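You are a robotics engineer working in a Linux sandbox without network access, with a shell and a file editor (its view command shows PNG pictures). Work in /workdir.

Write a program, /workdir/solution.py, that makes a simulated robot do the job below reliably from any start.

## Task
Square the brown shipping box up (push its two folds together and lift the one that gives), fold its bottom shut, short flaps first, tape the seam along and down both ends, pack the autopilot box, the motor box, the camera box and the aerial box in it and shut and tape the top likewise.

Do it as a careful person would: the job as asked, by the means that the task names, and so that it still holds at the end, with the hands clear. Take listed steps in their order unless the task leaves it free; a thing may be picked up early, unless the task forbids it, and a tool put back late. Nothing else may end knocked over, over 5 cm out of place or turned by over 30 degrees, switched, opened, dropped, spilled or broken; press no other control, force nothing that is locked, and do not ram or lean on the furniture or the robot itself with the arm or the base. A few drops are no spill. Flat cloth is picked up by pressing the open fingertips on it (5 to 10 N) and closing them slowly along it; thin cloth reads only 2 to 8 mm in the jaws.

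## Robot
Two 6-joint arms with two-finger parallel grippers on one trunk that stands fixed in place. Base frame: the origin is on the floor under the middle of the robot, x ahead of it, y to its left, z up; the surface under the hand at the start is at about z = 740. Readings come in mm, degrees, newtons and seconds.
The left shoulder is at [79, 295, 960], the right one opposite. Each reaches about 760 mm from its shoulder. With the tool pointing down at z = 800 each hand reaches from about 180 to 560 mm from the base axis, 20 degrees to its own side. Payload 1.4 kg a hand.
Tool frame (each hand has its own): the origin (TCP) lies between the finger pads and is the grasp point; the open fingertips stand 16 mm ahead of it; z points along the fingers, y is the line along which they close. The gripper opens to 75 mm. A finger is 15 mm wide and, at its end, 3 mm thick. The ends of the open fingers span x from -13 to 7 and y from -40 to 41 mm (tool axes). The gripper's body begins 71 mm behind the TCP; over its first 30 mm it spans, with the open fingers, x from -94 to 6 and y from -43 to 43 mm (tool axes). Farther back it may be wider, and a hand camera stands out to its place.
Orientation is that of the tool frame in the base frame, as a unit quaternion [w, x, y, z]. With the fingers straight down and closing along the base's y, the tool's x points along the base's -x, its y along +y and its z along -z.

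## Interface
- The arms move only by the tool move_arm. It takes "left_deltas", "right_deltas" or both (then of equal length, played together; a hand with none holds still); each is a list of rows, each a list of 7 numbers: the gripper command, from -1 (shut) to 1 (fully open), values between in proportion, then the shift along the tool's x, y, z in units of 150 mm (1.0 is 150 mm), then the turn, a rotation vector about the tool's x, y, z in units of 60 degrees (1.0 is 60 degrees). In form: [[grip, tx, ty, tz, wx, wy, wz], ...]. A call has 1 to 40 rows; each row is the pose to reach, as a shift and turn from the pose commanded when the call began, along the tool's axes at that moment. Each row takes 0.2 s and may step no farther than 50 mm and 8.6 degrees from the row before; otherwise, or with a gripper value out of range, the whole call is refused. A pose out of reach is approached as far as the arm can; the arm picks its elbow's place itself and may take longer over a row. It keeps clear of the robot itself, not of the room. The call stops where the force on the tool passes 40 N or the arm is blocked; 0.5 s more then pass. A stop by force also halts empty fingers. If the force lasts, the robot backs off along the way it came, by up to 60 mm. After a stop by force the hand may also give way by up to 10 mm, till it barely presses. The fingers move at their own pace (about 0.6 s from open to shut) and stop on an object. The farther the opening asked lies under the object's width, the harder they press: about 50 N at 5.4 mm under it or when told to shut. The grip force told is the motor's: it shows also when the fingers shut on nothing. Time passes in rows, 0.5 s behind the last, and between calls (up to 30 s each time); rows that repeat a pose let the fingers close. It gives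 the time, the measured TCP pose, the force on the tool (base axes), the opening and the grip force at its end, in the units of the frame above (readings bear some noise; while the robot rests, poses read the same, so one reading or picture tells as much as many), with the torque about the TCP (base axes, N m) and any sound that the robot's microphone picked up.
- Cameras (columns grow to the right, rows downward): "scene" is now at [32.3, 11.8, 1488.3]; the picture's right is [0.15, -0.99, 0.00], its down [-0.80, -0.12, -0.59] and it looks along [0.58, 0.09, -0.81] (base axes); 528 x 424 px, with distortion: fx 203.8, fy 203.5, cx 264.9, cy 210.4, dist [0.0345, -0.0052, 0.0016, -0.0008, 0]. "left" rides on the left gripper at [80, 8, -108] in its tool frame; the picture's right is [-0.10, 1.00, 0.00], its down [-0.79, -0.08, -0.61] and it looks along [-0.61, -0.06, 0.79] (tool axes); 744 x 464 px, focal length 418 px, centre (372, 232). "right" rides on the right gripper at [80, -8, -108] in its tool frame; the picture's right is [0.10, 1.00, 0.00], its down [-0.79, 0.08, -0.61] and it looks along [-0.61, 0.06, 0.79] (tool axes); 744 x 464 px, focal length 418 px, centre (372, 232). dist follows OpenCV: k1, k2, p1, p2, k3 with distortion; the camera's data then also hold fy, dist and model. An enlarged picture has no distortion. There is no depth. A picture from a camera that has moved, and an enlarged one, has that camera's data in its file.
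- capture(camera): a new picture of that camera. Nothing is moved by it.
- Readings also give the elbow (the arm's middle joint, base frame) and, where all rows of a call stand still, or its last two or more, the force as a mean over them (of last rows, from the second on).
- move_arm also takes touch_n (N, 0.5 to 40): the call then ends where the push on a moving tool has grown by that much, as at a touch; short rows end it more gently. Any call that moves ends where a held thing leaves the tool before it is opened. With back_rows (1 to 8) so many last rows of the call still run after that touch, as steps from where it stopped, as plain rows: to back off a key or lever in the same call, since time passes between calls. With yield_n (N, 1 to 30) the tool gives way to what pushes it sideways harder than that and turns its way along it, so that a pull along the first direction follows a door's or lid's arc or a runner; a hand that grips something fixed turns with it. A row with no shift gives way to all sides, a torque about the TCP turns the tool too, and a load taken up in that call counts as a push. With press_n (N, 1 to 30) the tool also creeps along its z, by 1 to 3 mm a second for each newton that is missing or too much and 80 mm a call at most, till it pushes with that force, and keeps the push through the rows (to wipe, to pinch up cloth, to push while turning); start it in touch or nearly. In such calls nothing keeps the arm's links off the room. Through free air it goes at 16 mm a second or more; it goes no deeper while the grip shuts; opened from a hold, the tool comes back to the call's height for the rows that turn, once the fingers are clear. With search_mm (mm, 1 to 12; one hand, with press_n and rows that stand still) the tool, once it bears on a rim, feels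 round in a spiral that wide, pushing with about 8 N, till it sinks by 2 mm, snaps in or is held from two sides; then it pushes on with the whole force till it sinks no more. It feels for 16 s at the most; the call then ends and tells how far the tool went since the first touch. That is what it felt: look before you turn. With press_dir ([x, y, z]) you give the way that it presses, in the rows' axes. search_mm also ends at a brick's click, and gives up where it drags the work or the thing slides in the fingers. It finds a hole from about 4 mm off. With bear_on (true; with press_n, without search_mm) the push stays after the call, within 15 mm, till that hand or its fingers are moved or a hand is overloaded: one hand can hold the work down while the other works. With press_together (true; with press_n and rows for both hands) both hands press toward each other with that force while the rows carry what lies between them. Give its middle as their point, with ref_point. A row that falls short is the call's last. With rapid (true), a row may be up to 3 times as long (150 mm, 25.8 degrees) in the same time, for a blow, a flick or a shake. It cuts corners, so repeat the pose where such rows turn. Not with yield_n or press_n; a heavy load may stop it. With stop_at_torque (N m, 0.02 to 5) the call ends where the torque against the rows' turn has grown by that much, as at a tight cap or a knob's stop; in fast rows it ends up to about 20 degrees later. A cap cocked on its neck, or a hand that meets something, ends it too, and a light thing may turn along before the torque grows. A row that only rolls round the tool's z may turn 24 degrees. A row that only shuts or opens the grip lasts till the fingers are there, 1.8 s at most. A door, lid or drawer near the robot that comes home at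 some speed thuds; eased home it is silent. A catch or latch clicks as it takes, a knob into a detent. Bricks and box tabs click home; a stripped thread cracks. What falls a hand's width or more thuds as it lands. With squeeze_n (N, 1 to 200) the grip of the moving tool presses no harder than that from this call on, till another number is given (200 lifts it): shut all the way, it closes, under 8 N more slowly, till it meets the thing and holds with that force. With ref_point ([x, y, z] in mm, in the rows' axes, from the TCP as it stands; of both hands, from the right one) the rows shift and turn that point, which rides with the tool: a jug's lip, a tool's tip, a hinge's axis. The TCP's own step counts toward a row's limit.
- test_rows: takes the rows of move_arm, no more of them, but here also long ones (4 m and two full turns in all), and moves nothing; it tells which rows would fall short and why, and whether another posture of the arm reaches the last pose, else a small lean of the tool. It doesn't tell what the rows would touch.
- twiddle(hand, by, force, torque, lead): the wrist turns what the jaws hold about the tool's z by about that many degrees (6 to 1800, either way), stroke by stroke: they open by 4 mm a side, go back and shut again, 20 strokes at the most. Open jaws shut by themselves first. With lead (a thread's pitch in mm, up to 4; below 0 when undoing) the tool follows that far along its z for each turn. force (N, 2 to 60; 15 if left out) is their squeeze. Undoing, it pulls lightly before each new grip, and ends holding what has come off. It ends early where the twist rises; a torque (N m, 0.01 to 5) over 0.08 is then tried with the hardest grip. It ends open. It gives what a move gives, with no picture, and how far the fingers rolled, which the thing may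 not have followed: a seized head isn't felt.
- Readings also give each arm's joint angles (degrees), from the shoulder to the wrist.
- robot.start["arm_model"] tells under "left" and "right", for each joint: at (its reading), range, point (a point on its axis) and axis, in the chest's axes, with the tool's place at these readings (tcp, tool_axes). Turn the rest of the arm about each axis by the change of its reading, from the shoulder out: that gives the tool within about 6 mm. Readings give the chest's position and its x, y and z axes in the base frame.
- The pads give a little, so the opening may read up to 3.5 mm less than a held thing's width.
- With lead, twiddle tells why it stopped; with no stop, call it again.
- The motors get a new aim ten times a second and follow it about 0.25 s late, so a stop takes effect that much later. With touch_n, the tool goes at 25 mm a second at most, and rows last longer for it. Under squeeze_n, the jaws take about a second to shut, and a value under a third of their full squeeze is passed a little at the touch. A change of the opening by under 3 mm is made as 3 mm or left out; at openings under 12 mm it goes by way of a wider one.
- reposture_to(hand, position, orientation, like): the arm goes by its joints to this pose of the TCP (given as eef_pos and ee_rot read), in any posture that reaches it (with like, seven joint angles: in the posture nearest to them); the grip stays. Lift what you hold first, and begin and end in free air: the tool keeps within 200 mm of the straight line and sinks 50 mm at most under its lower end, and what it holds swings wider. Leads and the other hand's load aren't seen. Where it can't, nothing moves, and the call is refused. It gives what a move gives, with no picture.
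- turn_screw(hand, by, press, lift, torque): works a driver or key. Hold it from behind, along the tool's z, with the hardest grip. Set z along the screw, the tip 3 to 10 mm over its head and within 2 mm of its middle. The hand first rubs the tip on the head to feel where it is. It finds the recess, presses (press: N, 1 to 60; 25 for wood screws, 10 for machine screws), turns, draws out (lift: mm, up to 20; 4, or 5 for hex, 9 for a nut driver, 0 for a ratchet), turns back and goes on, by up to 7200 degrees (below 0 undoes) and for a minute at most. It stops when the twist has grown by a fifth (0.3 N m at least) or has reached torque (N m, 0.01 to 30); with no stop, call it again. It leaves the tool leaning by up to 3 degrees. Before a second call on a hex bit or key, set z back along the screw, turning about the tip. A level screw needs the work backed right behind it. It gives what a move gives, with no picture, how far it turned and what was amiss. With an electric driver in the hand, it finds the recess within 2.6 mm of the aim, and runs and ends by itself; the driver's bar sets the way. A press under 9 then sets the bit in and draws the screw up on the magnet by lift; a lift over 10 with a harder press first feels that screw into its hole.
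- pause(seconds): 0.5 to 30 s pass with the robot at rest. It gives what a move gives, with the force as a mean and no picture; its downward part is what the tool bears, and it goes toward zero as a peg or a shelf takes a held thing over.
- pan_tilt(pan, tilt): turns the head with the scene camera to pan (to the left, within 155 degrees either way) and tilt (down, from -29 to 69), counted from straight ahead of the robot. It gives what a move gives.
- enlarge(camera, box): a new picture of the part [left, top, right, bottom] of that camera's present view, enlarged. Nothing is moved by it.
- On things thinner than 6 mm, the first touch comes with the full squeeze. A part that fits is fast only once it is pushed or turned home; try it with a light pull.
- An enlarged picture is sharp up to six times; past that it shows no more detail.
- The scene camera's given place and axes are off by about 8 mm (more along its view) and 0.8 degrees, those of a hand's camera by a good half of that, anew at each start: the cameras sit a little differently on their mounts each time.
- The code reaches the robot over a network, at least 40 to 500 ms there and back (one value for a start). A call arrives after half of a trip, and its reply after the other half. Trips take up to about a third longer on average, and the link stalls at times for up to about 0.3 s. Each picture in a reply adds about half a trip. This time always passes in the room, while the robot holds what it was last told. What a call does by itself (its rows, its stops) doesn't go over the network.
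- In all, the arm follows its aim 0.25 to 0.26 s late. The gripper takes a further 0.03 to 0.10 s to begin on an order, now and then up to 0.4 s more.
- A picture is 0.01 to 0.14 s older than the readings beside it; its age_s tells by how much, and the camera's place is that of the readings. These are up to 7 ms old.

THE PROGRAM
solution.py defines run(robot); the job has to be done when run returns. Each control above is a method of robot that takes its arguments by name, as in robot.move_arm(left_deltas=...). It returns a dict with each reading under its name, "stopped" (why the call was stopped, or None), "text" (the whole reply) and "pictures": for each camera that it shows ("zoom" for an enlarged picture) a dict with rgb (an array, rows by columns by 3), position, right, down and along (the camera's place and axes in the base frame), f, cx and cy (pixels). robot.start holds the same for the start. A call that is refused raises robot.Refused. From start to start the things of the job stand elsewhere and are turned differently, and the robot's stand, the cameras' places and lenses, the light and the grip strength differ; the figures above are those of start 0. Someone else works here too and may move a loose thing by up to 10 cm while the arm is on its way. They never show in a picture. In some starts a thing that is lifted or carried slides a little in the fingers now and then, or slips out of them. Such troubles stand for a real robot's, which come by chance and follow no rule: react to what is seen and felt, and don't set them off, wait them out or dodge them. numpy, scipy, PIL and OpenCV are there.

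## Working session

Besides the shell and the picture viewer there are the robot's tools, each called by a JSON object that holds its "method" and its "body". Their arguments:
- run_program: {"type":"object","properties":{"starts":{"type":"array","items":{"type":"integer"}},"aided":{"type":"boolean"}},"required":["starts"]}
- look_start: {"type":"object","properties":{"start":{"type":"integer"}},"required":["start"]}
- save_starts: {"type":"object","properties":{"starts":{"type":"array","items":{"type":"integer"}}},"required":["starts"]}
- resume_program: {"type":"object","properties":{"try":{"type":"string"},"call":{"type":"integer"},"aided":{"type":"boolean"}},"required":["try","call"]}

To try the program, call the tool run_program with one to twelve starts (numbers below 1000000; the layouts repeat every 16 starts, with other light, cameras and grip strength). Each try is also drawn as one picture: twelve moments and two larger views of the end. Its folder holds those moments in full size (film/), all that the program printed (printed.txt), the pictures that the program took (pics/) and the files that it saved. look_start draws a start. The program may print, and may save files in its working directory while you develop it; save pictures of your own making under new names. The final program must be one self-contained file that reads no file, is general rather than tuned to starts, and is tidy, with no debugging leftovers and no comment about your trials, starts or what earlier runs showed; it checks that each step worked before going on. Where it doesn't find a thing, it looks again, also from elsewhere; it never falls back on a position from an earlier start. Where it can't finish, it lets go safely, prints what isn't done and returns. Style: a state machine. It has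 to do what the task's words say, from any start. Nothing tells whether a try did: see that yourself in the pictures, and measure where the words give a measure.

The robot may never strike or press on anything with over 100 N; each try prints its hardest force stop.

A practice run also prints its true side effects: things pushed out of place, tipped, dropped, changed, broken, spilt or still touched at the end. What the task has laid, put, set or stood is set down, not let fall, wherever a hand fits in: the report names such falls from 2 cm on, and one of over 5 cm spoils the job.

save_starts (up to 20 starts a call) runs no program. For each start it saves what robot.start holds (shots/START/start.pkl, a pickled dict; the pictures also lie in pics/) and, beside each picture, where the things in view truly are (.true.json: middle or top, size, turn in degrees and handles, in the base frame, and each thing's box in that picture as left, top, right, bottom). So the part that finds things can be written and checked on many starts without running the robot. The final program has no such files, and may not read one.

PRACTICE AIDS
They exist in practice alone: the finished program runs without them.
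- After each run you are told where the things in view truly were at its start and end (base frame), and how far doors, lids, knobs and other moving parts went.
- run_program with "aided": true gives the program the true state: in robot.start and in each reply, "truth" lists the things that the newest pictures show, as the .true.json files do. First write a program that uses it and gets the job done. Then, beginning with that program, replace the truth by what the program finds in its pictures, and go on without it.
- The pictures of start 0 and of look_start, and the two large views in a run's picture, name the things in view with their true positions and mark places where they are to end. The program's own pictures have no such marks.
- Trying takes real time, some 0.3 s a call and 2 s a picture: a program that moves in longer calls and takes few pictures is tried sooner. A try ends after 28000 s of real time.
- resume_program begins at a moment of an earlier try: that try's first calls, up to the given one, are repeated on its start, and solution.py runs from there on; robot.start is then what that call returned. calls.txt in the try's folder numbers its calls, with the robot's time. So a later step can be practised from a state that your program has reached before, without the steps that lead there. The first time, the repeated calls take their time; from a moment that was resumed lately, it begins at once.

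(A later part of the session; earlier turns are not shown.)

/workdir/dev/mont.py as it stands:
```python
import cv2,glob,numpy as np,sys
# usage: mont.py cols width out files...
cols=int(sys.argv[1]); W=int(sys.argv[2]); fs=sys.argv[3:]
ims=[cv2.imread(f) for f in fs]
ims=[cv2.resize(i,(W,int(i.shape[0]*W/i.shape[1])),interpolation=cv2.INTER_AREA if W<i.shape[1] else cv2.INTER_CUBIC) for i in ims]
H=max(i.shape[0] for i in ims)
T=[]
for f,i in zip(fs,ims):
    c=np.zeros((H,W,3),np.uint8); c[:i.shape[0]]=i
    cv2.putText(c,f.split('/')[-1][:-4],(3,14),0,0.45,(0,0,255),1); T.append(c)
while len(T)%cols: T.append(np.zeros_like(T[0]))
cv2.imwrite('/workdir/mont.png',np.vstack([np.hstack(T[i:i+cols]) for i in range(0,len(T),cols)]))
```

View /workdir/mont.png

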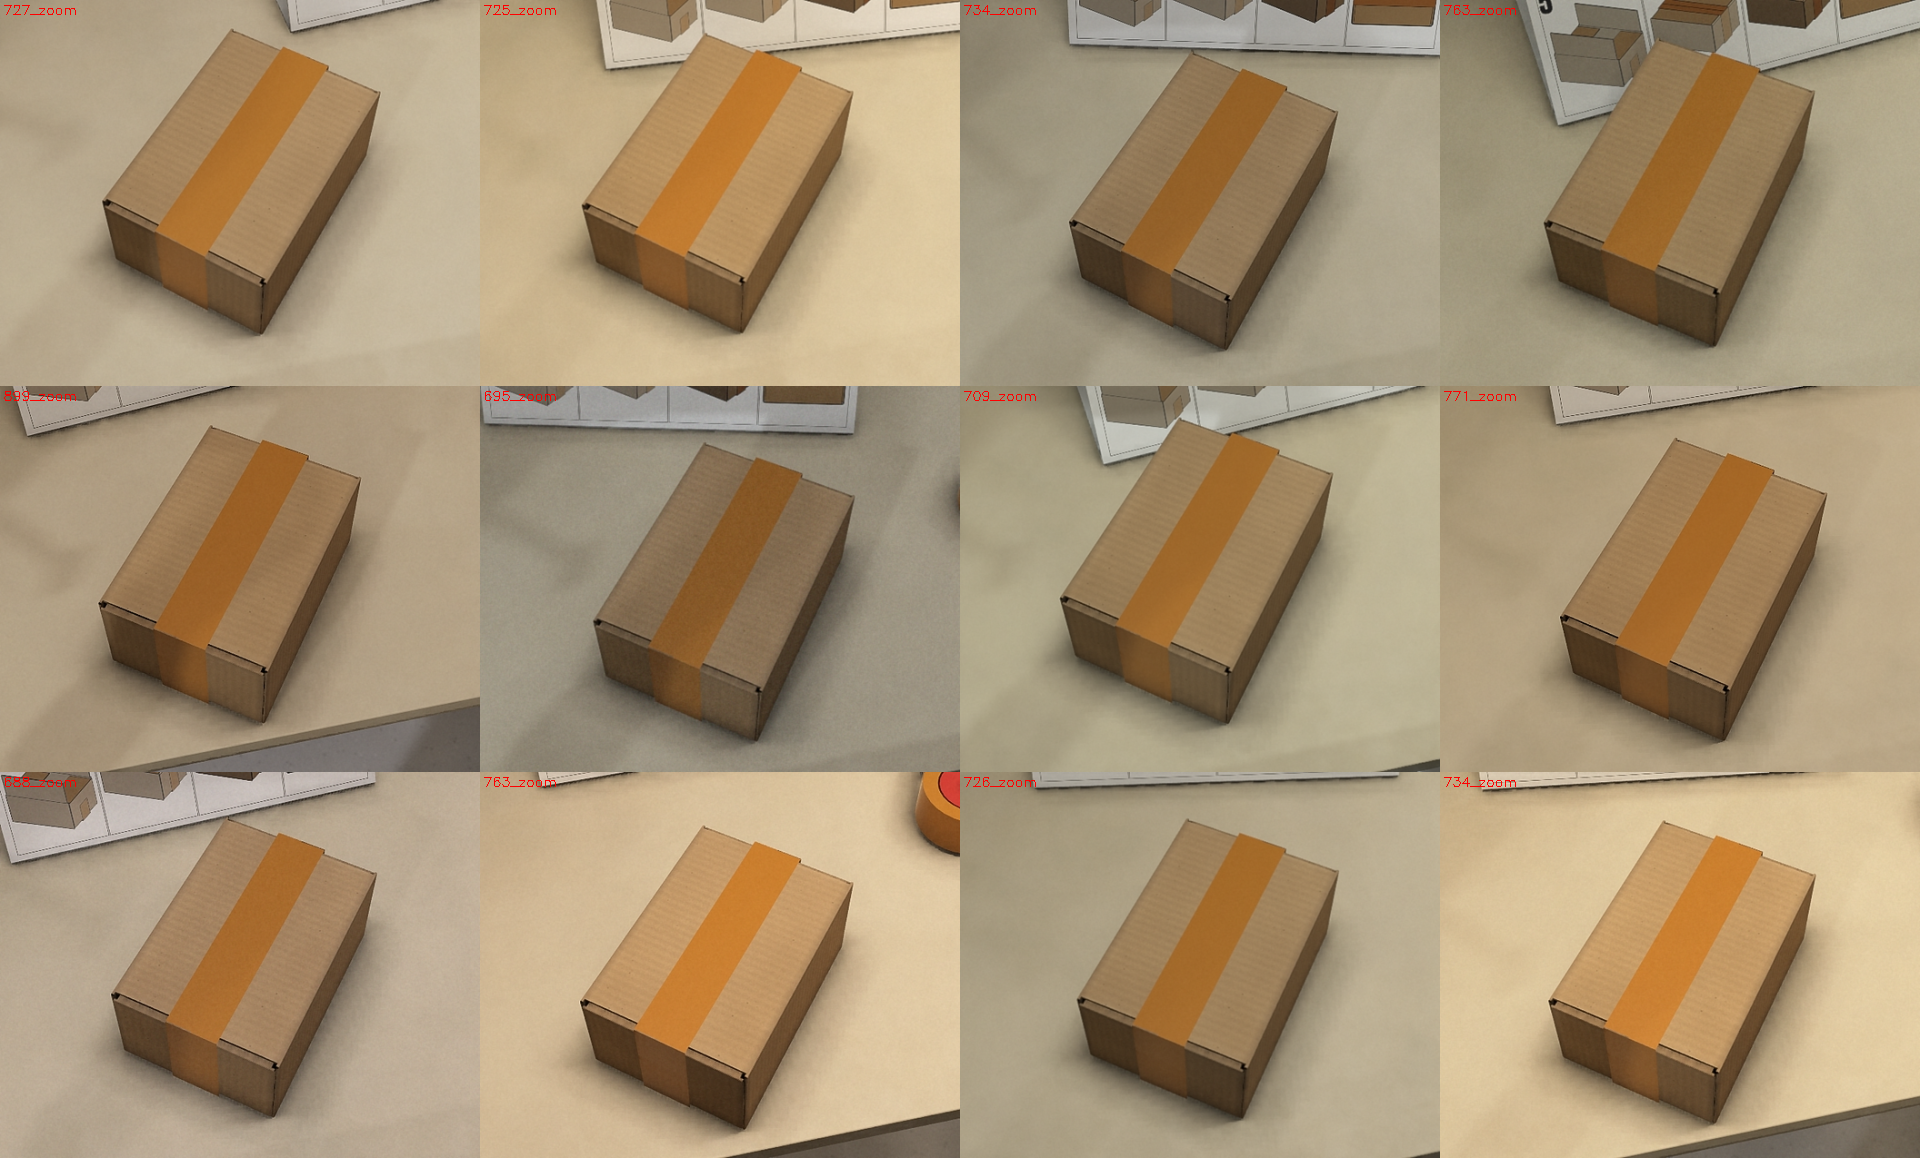

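View /workdir/runs/108_start510/film.png

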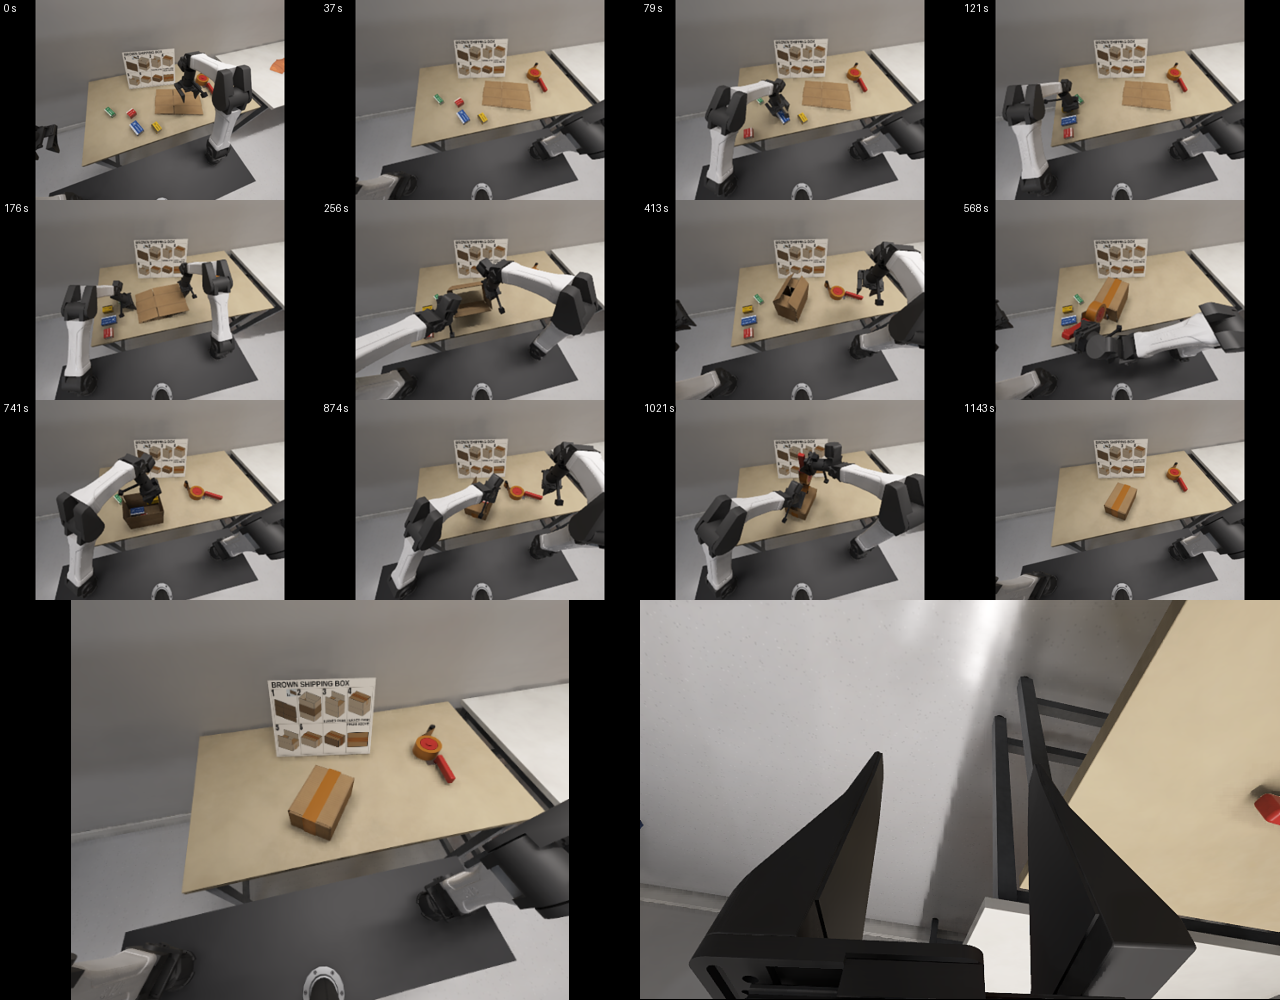

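```bash
cd /workdir; for d in runs/108_start*; do echo "== $d"; cat $d/printed.txt | head -40; done
```

```text
== runs/108_start497
== runs/108_start498
== runs/108_start501
pack: the shipping box has been moved
== runs/108_start502
pack: the shipping box has been moved
== runs/108_start503
clear: the camera box is no longer where it was
tape_seam: the roller is stuck
== runs/108_start504
== runs/108_start505
== runs/108_start507
== runs/108_start508
pack: the camera box is no longer where it was
pack: a move was stopped: stopped in row 7 (left hand): the held thing left the tool; the commanded pose is now the measured one
== runs/108_start509
clear: a move was stopped: stopped in row 3 (left hand): the held thing left the tool; the commanded pose is now the measured one
== runs/108_start510
pack: a move was stopped: stopped in row 2 (left hand): the force on the tool passed its limit at 40 N (the readings are from after the stop); the commanded pose is now the measured one
== runs/108_start511
pack: the aerial box is no longer where it was
```

```bash
cd /workdir; grep -n -i "stop" runs/108_start510/calls.txt | head; sed -n 1,5p runs/108_start510/calls.txt | cut -c1-300; cat dev/pn.py; grep -n "def put" -A60 solution.py | head -150
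```

```text
1 1.3 s pan_tilt
2 1.5 s capture
3 1.9 s capture
4 5.0 s move_arm
5 5.3 s enlarge
"""pn.py TRY CALL... -> picture files taken at these calls (pictures are numbered by call)"""
import sys,glob,json,re
t=sys.argv[1]
calls=[l.split() for l in open(f'/workdir/runs/{t}/calls.txt') if l[0].isdigit()]
P=sorted((f for f in glob.glob(f'/workdir/runs/{t}/pics/*.png') if '/000_' not in f), key=lambda f:int(f.split('/')[-1].split('_')[0]))
for c in sys.argv[2:]:
    k=sum(1 for l in calls if int(l[0])<=int(c) and l[3] in ('enlarge','capture'))
    print(P[k-1])
1250:    def put(self, item, grasp, place):
1251-        h, rig = self.left, self.rig
1252-        down, wide = grasp.aim(place, SHUT), min(gap(grasp.width + 24), grasp.wide)
1253-        self.travel({h: grasp.above(place, SHUT)})
1254-        rig.do(Leg({h: down.shifted(UP * 10)}, step=16), Leg({h: down.shifted(-UP * 2)}, step=6))
1255-        h.bear()
1256-        item.place, self.held = place, None
1257-        rig.do(Leg({h: Aim(grip=wide)}, rows=3), Leg({h: grasp.above(place, wide)}, step=15), squeeze_n=FIRM)
1258-
1259-    def clear(self):
1260-        """Takes the small boxes that are in the way to the left of the table."""
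1261-        lane = self.lane()
1262-        self.park(self.left)
1263-        for item in self.loose:
1264-            self.locate(item)
1265-        in_way = [item for item in self.loose
1266-                  if min(block.distance(item.solids()[0]).min() for block in lane) < 12
1267-                  or not (self.packing_grasp(item, item.place, []) or next(self.grasps(item, item.place, [self.packing_block()]), None))]
1268-        if not in_way:
1269-            return 'drag'
1270-        in_way.sort(key=lambda item: -item.place.y)
1271-        if not (any(self.shift(item, lane) for item in in_way) or any(self.fetch(item) for item in in_way)):
1272-            raise Trouble('the %s box cannot be moved out of the way' % in_way[0].name)
1273-        return 'clear'
1274-
1275-    # ------------------------------------------------------------ squaring the box up
1276-
1277-    def drag(self):
1278-        """Slides the flat box to the station under the fingertips, stroke by stroke."""
1279-        place = self.find_box()
1280-        if place.near(self.station, 11, 3):
1281-            return 'square'
1282-        start, goal = place.moved(75, 0), self.station.moved(75, 0)
1283-        end = start.toward(goal, min(1.0, 48 / max(abs(wrap(goal.yaw - start.yaw)), 1)))
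1284-        holds = self.drag_holds(start, end)
1285-        if not holds:
1286-            end = Place(*start.toward(goal, 0.7).p[:2], start.yaw)
1287-            holds = self.drag_holds(start, end, alone=True)
1288-        if not holds:
1289-            raise Trouble('the flat box is out of reach')
1290-
1291-        def tips(share, height, press=0.0, pull=0.0):
1292-            aims = {}
1293-            for h, (spot, tilt) in holds.items():
1294-                tip, way = start.toward(end, share).at(*spot, height), end.at(*spot, 0) - start.at(*spot, 0)
1295-                push = pull * way / max(np.linalg.norm(way), 12) - UP * press
1296-                aims[h] = point_aim(tip, lean(h.azimuth(tip), tilt), SHUT, push)
1297-            return aims
1298-
1299-        self.approach(self.box, tips(0, 45))
1300-        self.rig.do(tips(0, 22), Leg(tips(0, 7), step=5), Leg(tips(0, 7, 5), rows=3),
1301-                    *(Leg(tips(share, 7, 5, 3), step=16) for share in (0.15, 0.4, 0.7, 1)), Leg(tips(1, 7, 5, 3), rows=2),
1302-                    Leg(tips(1, 7, 5), rows=1), Leg(tips(1, 10), rows=2), tips(1, 50))
1303-        self.box.place = end.moved(-75, 0)
1304-        return 'drag'
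1305-
1306-    def drag_holds(self, start, end, alone=False):
1307-        """Where on the flat box, and how tilted, the fingers are to press."""
1308-        def holds(h, spots):
1309-            for spot in spots:
1310-                tips = [place.at(*spot, z) for place in (start, end) for z in (7, 50)]
```

```bash
cd /workdir; grep -n "def pack" -A110 solution.py
```

```text
1138:    def packing_block(self):
1139-        return Block(self.packing, [self.packing.all(corners((-124, 124), (-92, 92), (0, RIM['top'] + FLAP + 8)))])
1140-
1141-    def fits(self, grasp, place, blocks):
1142-        """Whether the left hand can come down on a small box at a place, and go up again."""
1143-        down = grasp.aim(place, grasp.wide)
1144-        aims = down, grasp.above(place, grasp.wide)
1145-        return (self.left.leeway(*aims) > 2.5 and (down.p + down.R @ LENS)[2] > TABLE + 34
1146-                and all(np.all(self.left.room(aim, blocks + [PLATE])[1:] > 2) for aim in aims))
1147-
1148-    def grasps(self, item, place, blocks):
1149-        """The grasps that the left hand can take on a small box, the straightest first."""
1150-        options = product(range(0, 360, item.period), (0, 15, -15, 30, 42, 50), (0, 8, -8, 16, -16))
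1151-        for option in sorted(options, key=lambda o: abs(o[1]) / 5 + abs(o[2])):
1152-            if self.fits(Grasp(item, *option), place, blocks):
1153-                yield Grasp(item, *option)
1154-
1155:    def packing_grasp(self, item, place, blocks):
1156-        _, _, tilt, _, along = PACKING[item.name]
1157-        grasps = [Grasp(item, turn, tilt, 0, along) for turn in range(0, 360, item.period)]
1158-        return next((g for g in grasps if self.fits(g, place, blocks + [self.packing_block()])), None)
1159-
1160-    def spots(self, item, keep_off, others):
1161-        """Free places for a small box, with room for the fingers; first those from which it can be packed at once."""
1162-        def awkwardness(place):
1163-            inland = roomy and self.on_table(place, item.form[0] + 110, item.form[1] + 110)
1164-            return place.x + abs(place.y - 265) / 2 + (place.yaw + 90) / 6 - 250 * inland
1165-
1166-        roomy, second = self.on_table(Place(470, 370, 0), 220, 100) > 0.95, []
1167-        blocks, margins = [t.block() for t in others], [Block(t.place, [t.footprint(t.place, 33)]) for t in others]
1168-        places = [Place(x, y, yaw) for x in range(280, 680, 10) for y in range(140, 420, 15) for yaw in (-90, 0)]
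1169-        for place in sorted(places, key=awkwardness):
1170-            bare, wide = item.footprint(place, 0), item.footprint(place, 33)
1171-            if (all(block.distance(bare).min() > 20 for block in keep_off) and all(m.distance(bare).min() > 0 for m in margins)
1172-                    and all(block.distance(wide).min() > 0 for block in blocks)
1173-                    and self.on_table(place, item.form[0] + 36, item.form[1] + 36) == 1):
1174-                if self.packing_grasp(item, place, blocks):
1175-                    yield place
1176-                else:
1177-                    second.append(place)
1178-        yield from (place for place in second[::5] if next(self.grasps(item, place, blocks + [self.packing_block()]), None))
1179-
1180-    def make_room(self, item):
1181-        """Shifts another small box if that leaves one a place to be packed from. Tells whether it did."""
1182-        flat, keep_off, others = small_box(item.name), [self.box.block()], [t for t in self.loose if t is not item]
1183-        free, best = (next(self.spots(flat, keep_off, things), None) for things in (others, []))
1184-        if not best or free and self.packing_grasp(flat, free, self.blocks(item)):
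1185-            return False
1186-        room = Block(best, [flat.footprint(best, 33)])
1187-        return any(self.shift(t, keep_off + [room]) for t in others if room.distance(t.footprint(self.locate(t), 20)).min() == 0)
1188-
1189-    def shift(self, item, keep_off):
1190-        """Carries a small box to a free place and lays it flat there. Tells whether there was a way."""
1191-        flat, blocks, places = small_box(item.name), self.blocks(item), []
1192-        spots = self.spots(flat, keep_off, [t for t in self.loose if t is not item])
1193-        grasps = list(islice(self.grasps(item, item.place, blocks), 3 * item.misses, 3 * item.misses + 6))
1194-        ways = [(g, g.toppling(item, side)) for g in grasps for side in (1, -1)] if item.tipped() else list(zip(grasps, grasps))
1195-        for count in (6, 400):
1196-            places += [spot.moved(0, 0, turn) for spot in islice(spots, count) for turn in range(0, 360, flat.period)]
1197-            for (grasp, laying), place in product(ways, places):
1198-                if self.fits(laying, place, blocks):
1199-                    self.pick(item, grasp)
1200-                    self.put(item, laying, place)
1201-                    item.doubt, item.form = item.forms * item.tipped(), flat.form
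1202-                    return True
1203-        return False
1204-
1205-    def fetch(self, item):
1206-        """Drags a small box under a fingertip to where it can be grasped. Tells whether there was a way."""
1207-        h, rig, blocks, top = self.left, self.rig, self.blocks(item), item.form[2]
1208-
1209-        def tip(place, share, z, press=0.0, pull=0.0):
1210-            point = place.at(0, 0, top + z) + way * share - 6 * unit(way)
1211-            return point_aim(point, lean(h.azimuth(point), tilt) @ rz(roll), SHUT, pull * unit(way) - UP * press)
1212-
1213-        for length, turn in product((70, 110), (0, 25, -25, 50, -50, 90, -90, 135, -135, 180)):
1214-            way = rz(h.azimuth(item.place.p) + turn) @ (-length, 0, 0)
1215-            path = [Place(*(item.place.p + way * share)[:2], item.place.yaw) for share in (0.25, 0.5, 0.75, 1)]
1216-            outlines = np.concatenate([item.solids(place)[0] for place in path])
1217-            if (all(block.distance(outlines).min() > 6 for block in blocks) and self.on_table(path[-1], 110, 110) > 0.9
1218-                    and next(self.grasps(item, path[-1], blocks), None)):
1219-                for tilt, roll in product((10, 25, 40, 50, 58), (0, -90)):
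1220-                    aims = [tip(item.place, share, z) for share in (0, 1) for z in (0, 40)]
1221-                    if h.leeway(*aims) > 4 and all(np.all(h.room(aim, blocks) > 8) for aim in aims):
1222-                        self.travel({h: aims[1]})
1223-                        rig.settle(h, tries=1)
1224-                        place = self.sight(item)
1225-                        rig.do({h: tip(place, 0, 14)}, Leg({h: tip(place, 0, -4, 1.5)}, step=5))
1226-                        level = h.point()[2] - TABLE - top
1227-                        rig.do({h: tip(place, 0, level, 4)}, Leg({h: tip(place, 1, level, 4, 1.5)}, step=12),
1228-                               Leg({h: tip(place, 1, level)}, rows=2), {h: tip(place, 1, 40)})
1229-                        item.place, item.misses = path[-1], 0
1230-                        return True
1231-        return False
1232-
1233-    def pick(self, item, grasp):
1234-        h, rig = self.left, self.rig
1235-        self.travel({h: grasp.above(item.place, grasp.wide)})
1236-        rig.settle(h, tries=1)
1237-        down = grasp.aim(self.sight(item), grasp.wide)
1238-        rig.do({h: down.shifted(UP * 36)}, Leg({h: down}, step=12))
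1239-        rig.settle(h, tries=2)
1240-        if h.error()[2] < 9:
1241-            rig.do(Leg({h: Aim(grip=SHUT)}, rows=6), squeeze_n=GENTLE)
1242-        if not grasp.holds(h):
1243-            item.doubt = tuple(form for form in item.forms if -5 < h.width - form[1] < 3) or item.forms
1244-            rig.do(Leg({h: Aim(grip=1.0)}, rows=3), {h: down.shifted(UP * 50, 1.0)}, squeeze_n=FIRM)
1245-            raise Trouble('the %s box was missed' % item.name)
1246-        self.held, self.grasp, item.misses = item, grasp, 0
1247-        h.bear(1.2, bulk=grasp.bulk(item))
1248-        rig.do(Leg({h: down.shifted(UP * 50, SHUT)}, step=20))
1249-
1250-    def put(self, item, grasp, place):
1251-        h, rig = self.left, self.rig
1252-        down, wide = grasp.aim(place, SHUT), min(gap(grasp.width + 24), grasp.wide)
1253-        self.travel({h: grasp.above(place, SHUT)})
1254-        rig.do(Leg({h: down.shifted(UP * 10)}, step=16), Leg({h: down.shifted(-UP * 2)}, step=6))
1255-        h.bear()
1256-        item.place, self.held = place, None
1257-        rig.do(Leg({h: Aim(grip=wide)}, rows=3), Leg({h: grasp.above(place, wide)}, step=15), squeeze_n=FIRM)
1258-
1259-    def clear(self):
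1260-        """Takes the small boxes that are in the way to the left of the table."""
1261-        lane = self.lane()
1262-        self.park(self.left)
1263-        for item in self.loose:
1264-            self.locate(item)
1265-        in_way = [item for item in self.loose
--
1957:    def pack(self):
1958-        """Puts the next small box in: on the floor, or on one that has fallen in."""
1959-        if not self.loose:
1960-            return 'short_flaps'
1961-        h, rig, item = self.left, self.rig, self.loose[0]
1962-        self.park()
1963-        place = self.locate(self.box)
1964-        if not place.near(self.packing, 24, 7):
1965-            self.slide(self.packing)
1966-            return 'pack'
1967-        if item.doubt and self.fallen_in(item):
1968-            print('the %s box has fallen into the shipping box' % item.name)
1969-            self.loose.remove(item)
1970-            self.heap = max(self.heap, item.form[2])
1971-            return 'pack'
1972-        grasp = self.packing_grasp(item, self.locate(item), self.blocks(item))
1973-        if not grasp or item.misses > 1 or item.tipped():
1974-            if not (self.make_room(item) or self.shift(item, [self.box.block()]) or self.fetch(item)):
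1975-                raise Trouble('the %s box cannot be reached' % item.name)
1976-            return 'pack'
1977-        self.pick(item, grasp)
1978-        u, v, tilt, side, along = PACKING[item.name]
1979-
1980-        def over(share, up):
1981-            turn = place.R @ rx(side * share)
1982-            middle = place.at(u - 8 * np.sign(u) * (1 - share), v * share, 2 * CARD + up + item.form[1] / 2 * abs(sin(side * share)))
1983-            return Aim(middle - shift + turn @ (along, 0, grasp.point[2]), turn @ lean(0, max(tilt, (up - 140) / 3)), SHUT)
1984-
1985-        shift = np.zeros(3)
1986-        self.approach(self.box, {h: over(0.3, 195)})
1987-        rig.settle(h)
1988-        shift = self.sight_held(item, grasp)
1989-        way = [over(0.3, 188), over(0.45, 125), over(1, 58)]
1990-        try:
1991-            rig.do(*(Leg({h: aim}, step=18) for aim in way))
1992-            rig.settle(h, tries=1)
1993-            rig.go(Leg({h: over(1, 14)}, step=12), Leg({h: over(1, -3)}, step=6))
1994-            if not grasp.holds(h) or h.p[2] > over(1, 15 + self.heap).p[2]:
1995-                raise Trouble('the %s box does not get to the floor' % item.name)
1996-        except Trouble:
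1997-            self.relax()
1998-            rig.go(*(Leg({h: aim}, step=15) for aim in way[::-1] if aim.p[2] > h.aim.p[2] or aim is way[0]))
1999-            raise
2000-        h.bear()
2001-        self.held, wide = None, gap(grasp.width + 9)
2002-        self.loose.remove(item)
2003-        rig.do(Leg({h: Aim(grip=wide)}, rows=3), Leg({h: over(1, 42 + self.heap).shifted(0, wide)}, step=12),
2004-               Leg({h: over(0.4, 110).shifted(0, gap(20))}, step=20), {h: over(0.3, 190).shifted(0, gap(20))}, squeeze_n=FIRM)
2005-        return 'pack'
2006-
2007-    def finish(self):
2008-        """Takes the hands clear, and makes sure that the tape still holds."""
2009-        self.park()
2010-        self.locate(self.box)
2011-        return None if self.tape_seen() > 0.9 else 'ready_gun'
2012-
2013-    # ------------------------------------------------------------ running
2014-
2015-    def relax(self):
2016-        """Has both hands stop pushing, and stay where they are."""
2017-        for h in self.hands:
2018-            h.aim, h.bias = Aim(h.p, h.R, h.aim.grip), np.zeros(6)
2019-        self.rig.go(Leg({h: h.aim for h in self.hands}, rows=3))
2020-        for h in self.hands:
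2021-            self.rig.resync(h)
2022-
2023-    def draw_back(self, h, *ways):
2024-        """Shifts a hand by the first of these ways that it can go."""
2025-        for way in ways:
2026-            if h.leeway(h.aim.shifted(way / 2), h.aim.shifted(way)) > min(h.leeway(h.aim), 0.0):
2027-                self.rig.go(Leg({h: h.aim.shifted(way)}, step=20))
2028-                return
2029-
2030-    def let_go(self):
2031-        """Frees both hands gently, draws them back, and puts down what they hold."""
2032-        self.pin = None
2033-        self.relax()
2034-        holder = self.held and (self.right if self.held is self.gun else self.left)
2035-        if holder and holder.width < 12:
2036-            holder.bear()
2037-            holder = self.held = None
2038-        for h in self.hands:
2039-            if h is holder:
2040-                out = -30 * self.box.place.R @ self.stretch.inward if self.stretch else UP * 30
2041-                self.draw_back(h, out, UP * 20)
2042-            elif h.point()[2] < TABLE + 290 and h.point()[0] > 190:
2043-                if h.width > 1.0 and h.aim.grip == SHUT:
2044-                    self.rig.go(Leg({h: Aim(grip=gap(h.width + 22))}, rows=3), squeeze_n=FIRM)
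2045-                back = -50 * h.aim.R[:, 2]
2046-                self.draw_back(h, back + UP * 15, back, UP * 50, back / 2)
2047-        self.stretch = None
2048-        if self.held is self.gun:
2049-            self.stand_aside(self.left)
2050-            self.leave_gun(self.gun.place)
2051-        elif self.held:
2052-            self.put(self.held, self.grasp, self.held.place)
2053-
2054-    def run(self, state='calibrate'):
2055-        visits, troubles, free = Counter(), 0, True
2056-        while state and troubles < MOST_TROUBLES and visits[state, self.end] < MOST_VISITS:
2057-            visits[state, self.end] += 1
2058-            try:
2059-                if not free:
2060-                    self.let_go()
2061-                    free = True
2062-                state = getattr(self, state)()
2063-            except (Trouble, self.rig.robot.Refused) as trouble:
2064-                print('%s: %s' % (state, trouble))
2065-                state = AFTER_TROUBLE.get(state, state) if free else state
2066-                free, troubles = False, troubles + 1
2067-        if state:
```

```bash
cd /workdir; awk '$2>670 && $2<860' runs/108_start510/calls.txt | awk '{printf "%s:%s:%s  ", $1,$2,$4} END{print ""}'; ls runs/108_start510/pics/*.png | wc -l; ls runs/108_start510/film
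```

```text
400:670.5:move_arm  401:671.4:move_arm  402:671.7:enlarge  403:674.4:move_arm  404:675.4:move_arm  405:677.5:move_arm  406:681.1:move_arm  407:686.3:move_arm  408:686.6:enlarge  409:687.0:enlarge  410:692.1:move_arm  411:693.1:move_arm  412:693.3:capture  413:695.1:move_arm  414:698.4:move_arm  415:699.8:move_arm  416:704.0:move_arm  417:704.3:enlarge  418:705.4:move_arm  419:705.7:enlarge  420:708.4:move_arm  421:709.4:move_arm  422:711.6:move_arm  423:714.9:move_arm  424:719.9:move_arm  425:720.2:enlarge  426:720.6:enlarge  427:726.0:move_arm  428:727.0:move_arm  429:727.2:capture  430:729.0:move_arm  431:729.9:move_arm  432:730.9:move_arm  433:734.9:move_arm  434:736.2:move_arm  435:740.1:move_arm  436:740.3:enlarge  437:741.5:move_arm  438:741.7:enlarge  439:744.5:move_arm  440:746.7:move_arm  441:750.1:move_arm  442:755.3:move_arm  443:755.6:enlarge  444:756.0:enlarge  445:760.9:move_arm  446:761.2:capture  447:763.0:move_arm  448:763.9:move_arm  449:764.9:move_arm  450:768.6:move_arm  451:770.0:move_arm  452:774.4:move_arm  453:776.2:move_arm  454:777.3:move_arm  455:778.6:move_arm  456:780.2:move_arm  457:785.4:move_arm  458:785.7:enlarge  459:786.1:enlarge  460:786.7:enlarge  461:792.1:move_arm  462:792.3:capture  463:794.0:move_arm  464:798.2:move_arm  465:799.5:move_arm  466:803.8:move_arm  467:804.0:enlarge  468:805.3:move_arm  469:806.2:move_arm  470:806.5:enlarge  471:809.3:move_arm  472:810.3:move_arm  473:812.4:move_arm  474:815.8:move_arm  475:819.8:move_arm  476:820.1:enlarge  477:824.8:move_arm  478:825.0:enlarge  479:826.1:move_arm  480:827.0:move_arm  481:828.0:move_arm  482:829.2:move_arm  483:830.3:move_arm  484:831.5:move_arm  485:832.6:move_arm  486:833.8:move_arm  487:834.9:move_arm  488:836.1:move_arm  489:837.3:move_arm  490:838.2:move_arm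  491:843.0:pause  492:845.4:move_arm  493:851.4:move_arm  494:851.6:enlarge  495:859.3:move_arm  496:859.5:enlarge  
130
00_0s.png
01_37s.png
02_79s.png
03_121s.png
04_176s.png
05_256s.png
06_413s.png
07_568s.png
08_741s.png
09_874s.png
10_1021s.png
11_1143s.png
```

```bash
cd /workdir; python3 dev/mont.py 4 480 $(python3 dev/pn.py 108_start510 408 425 443 444 446 458 459 460 462 467 470 476 478 494 496)
```

```text
(no output)
```

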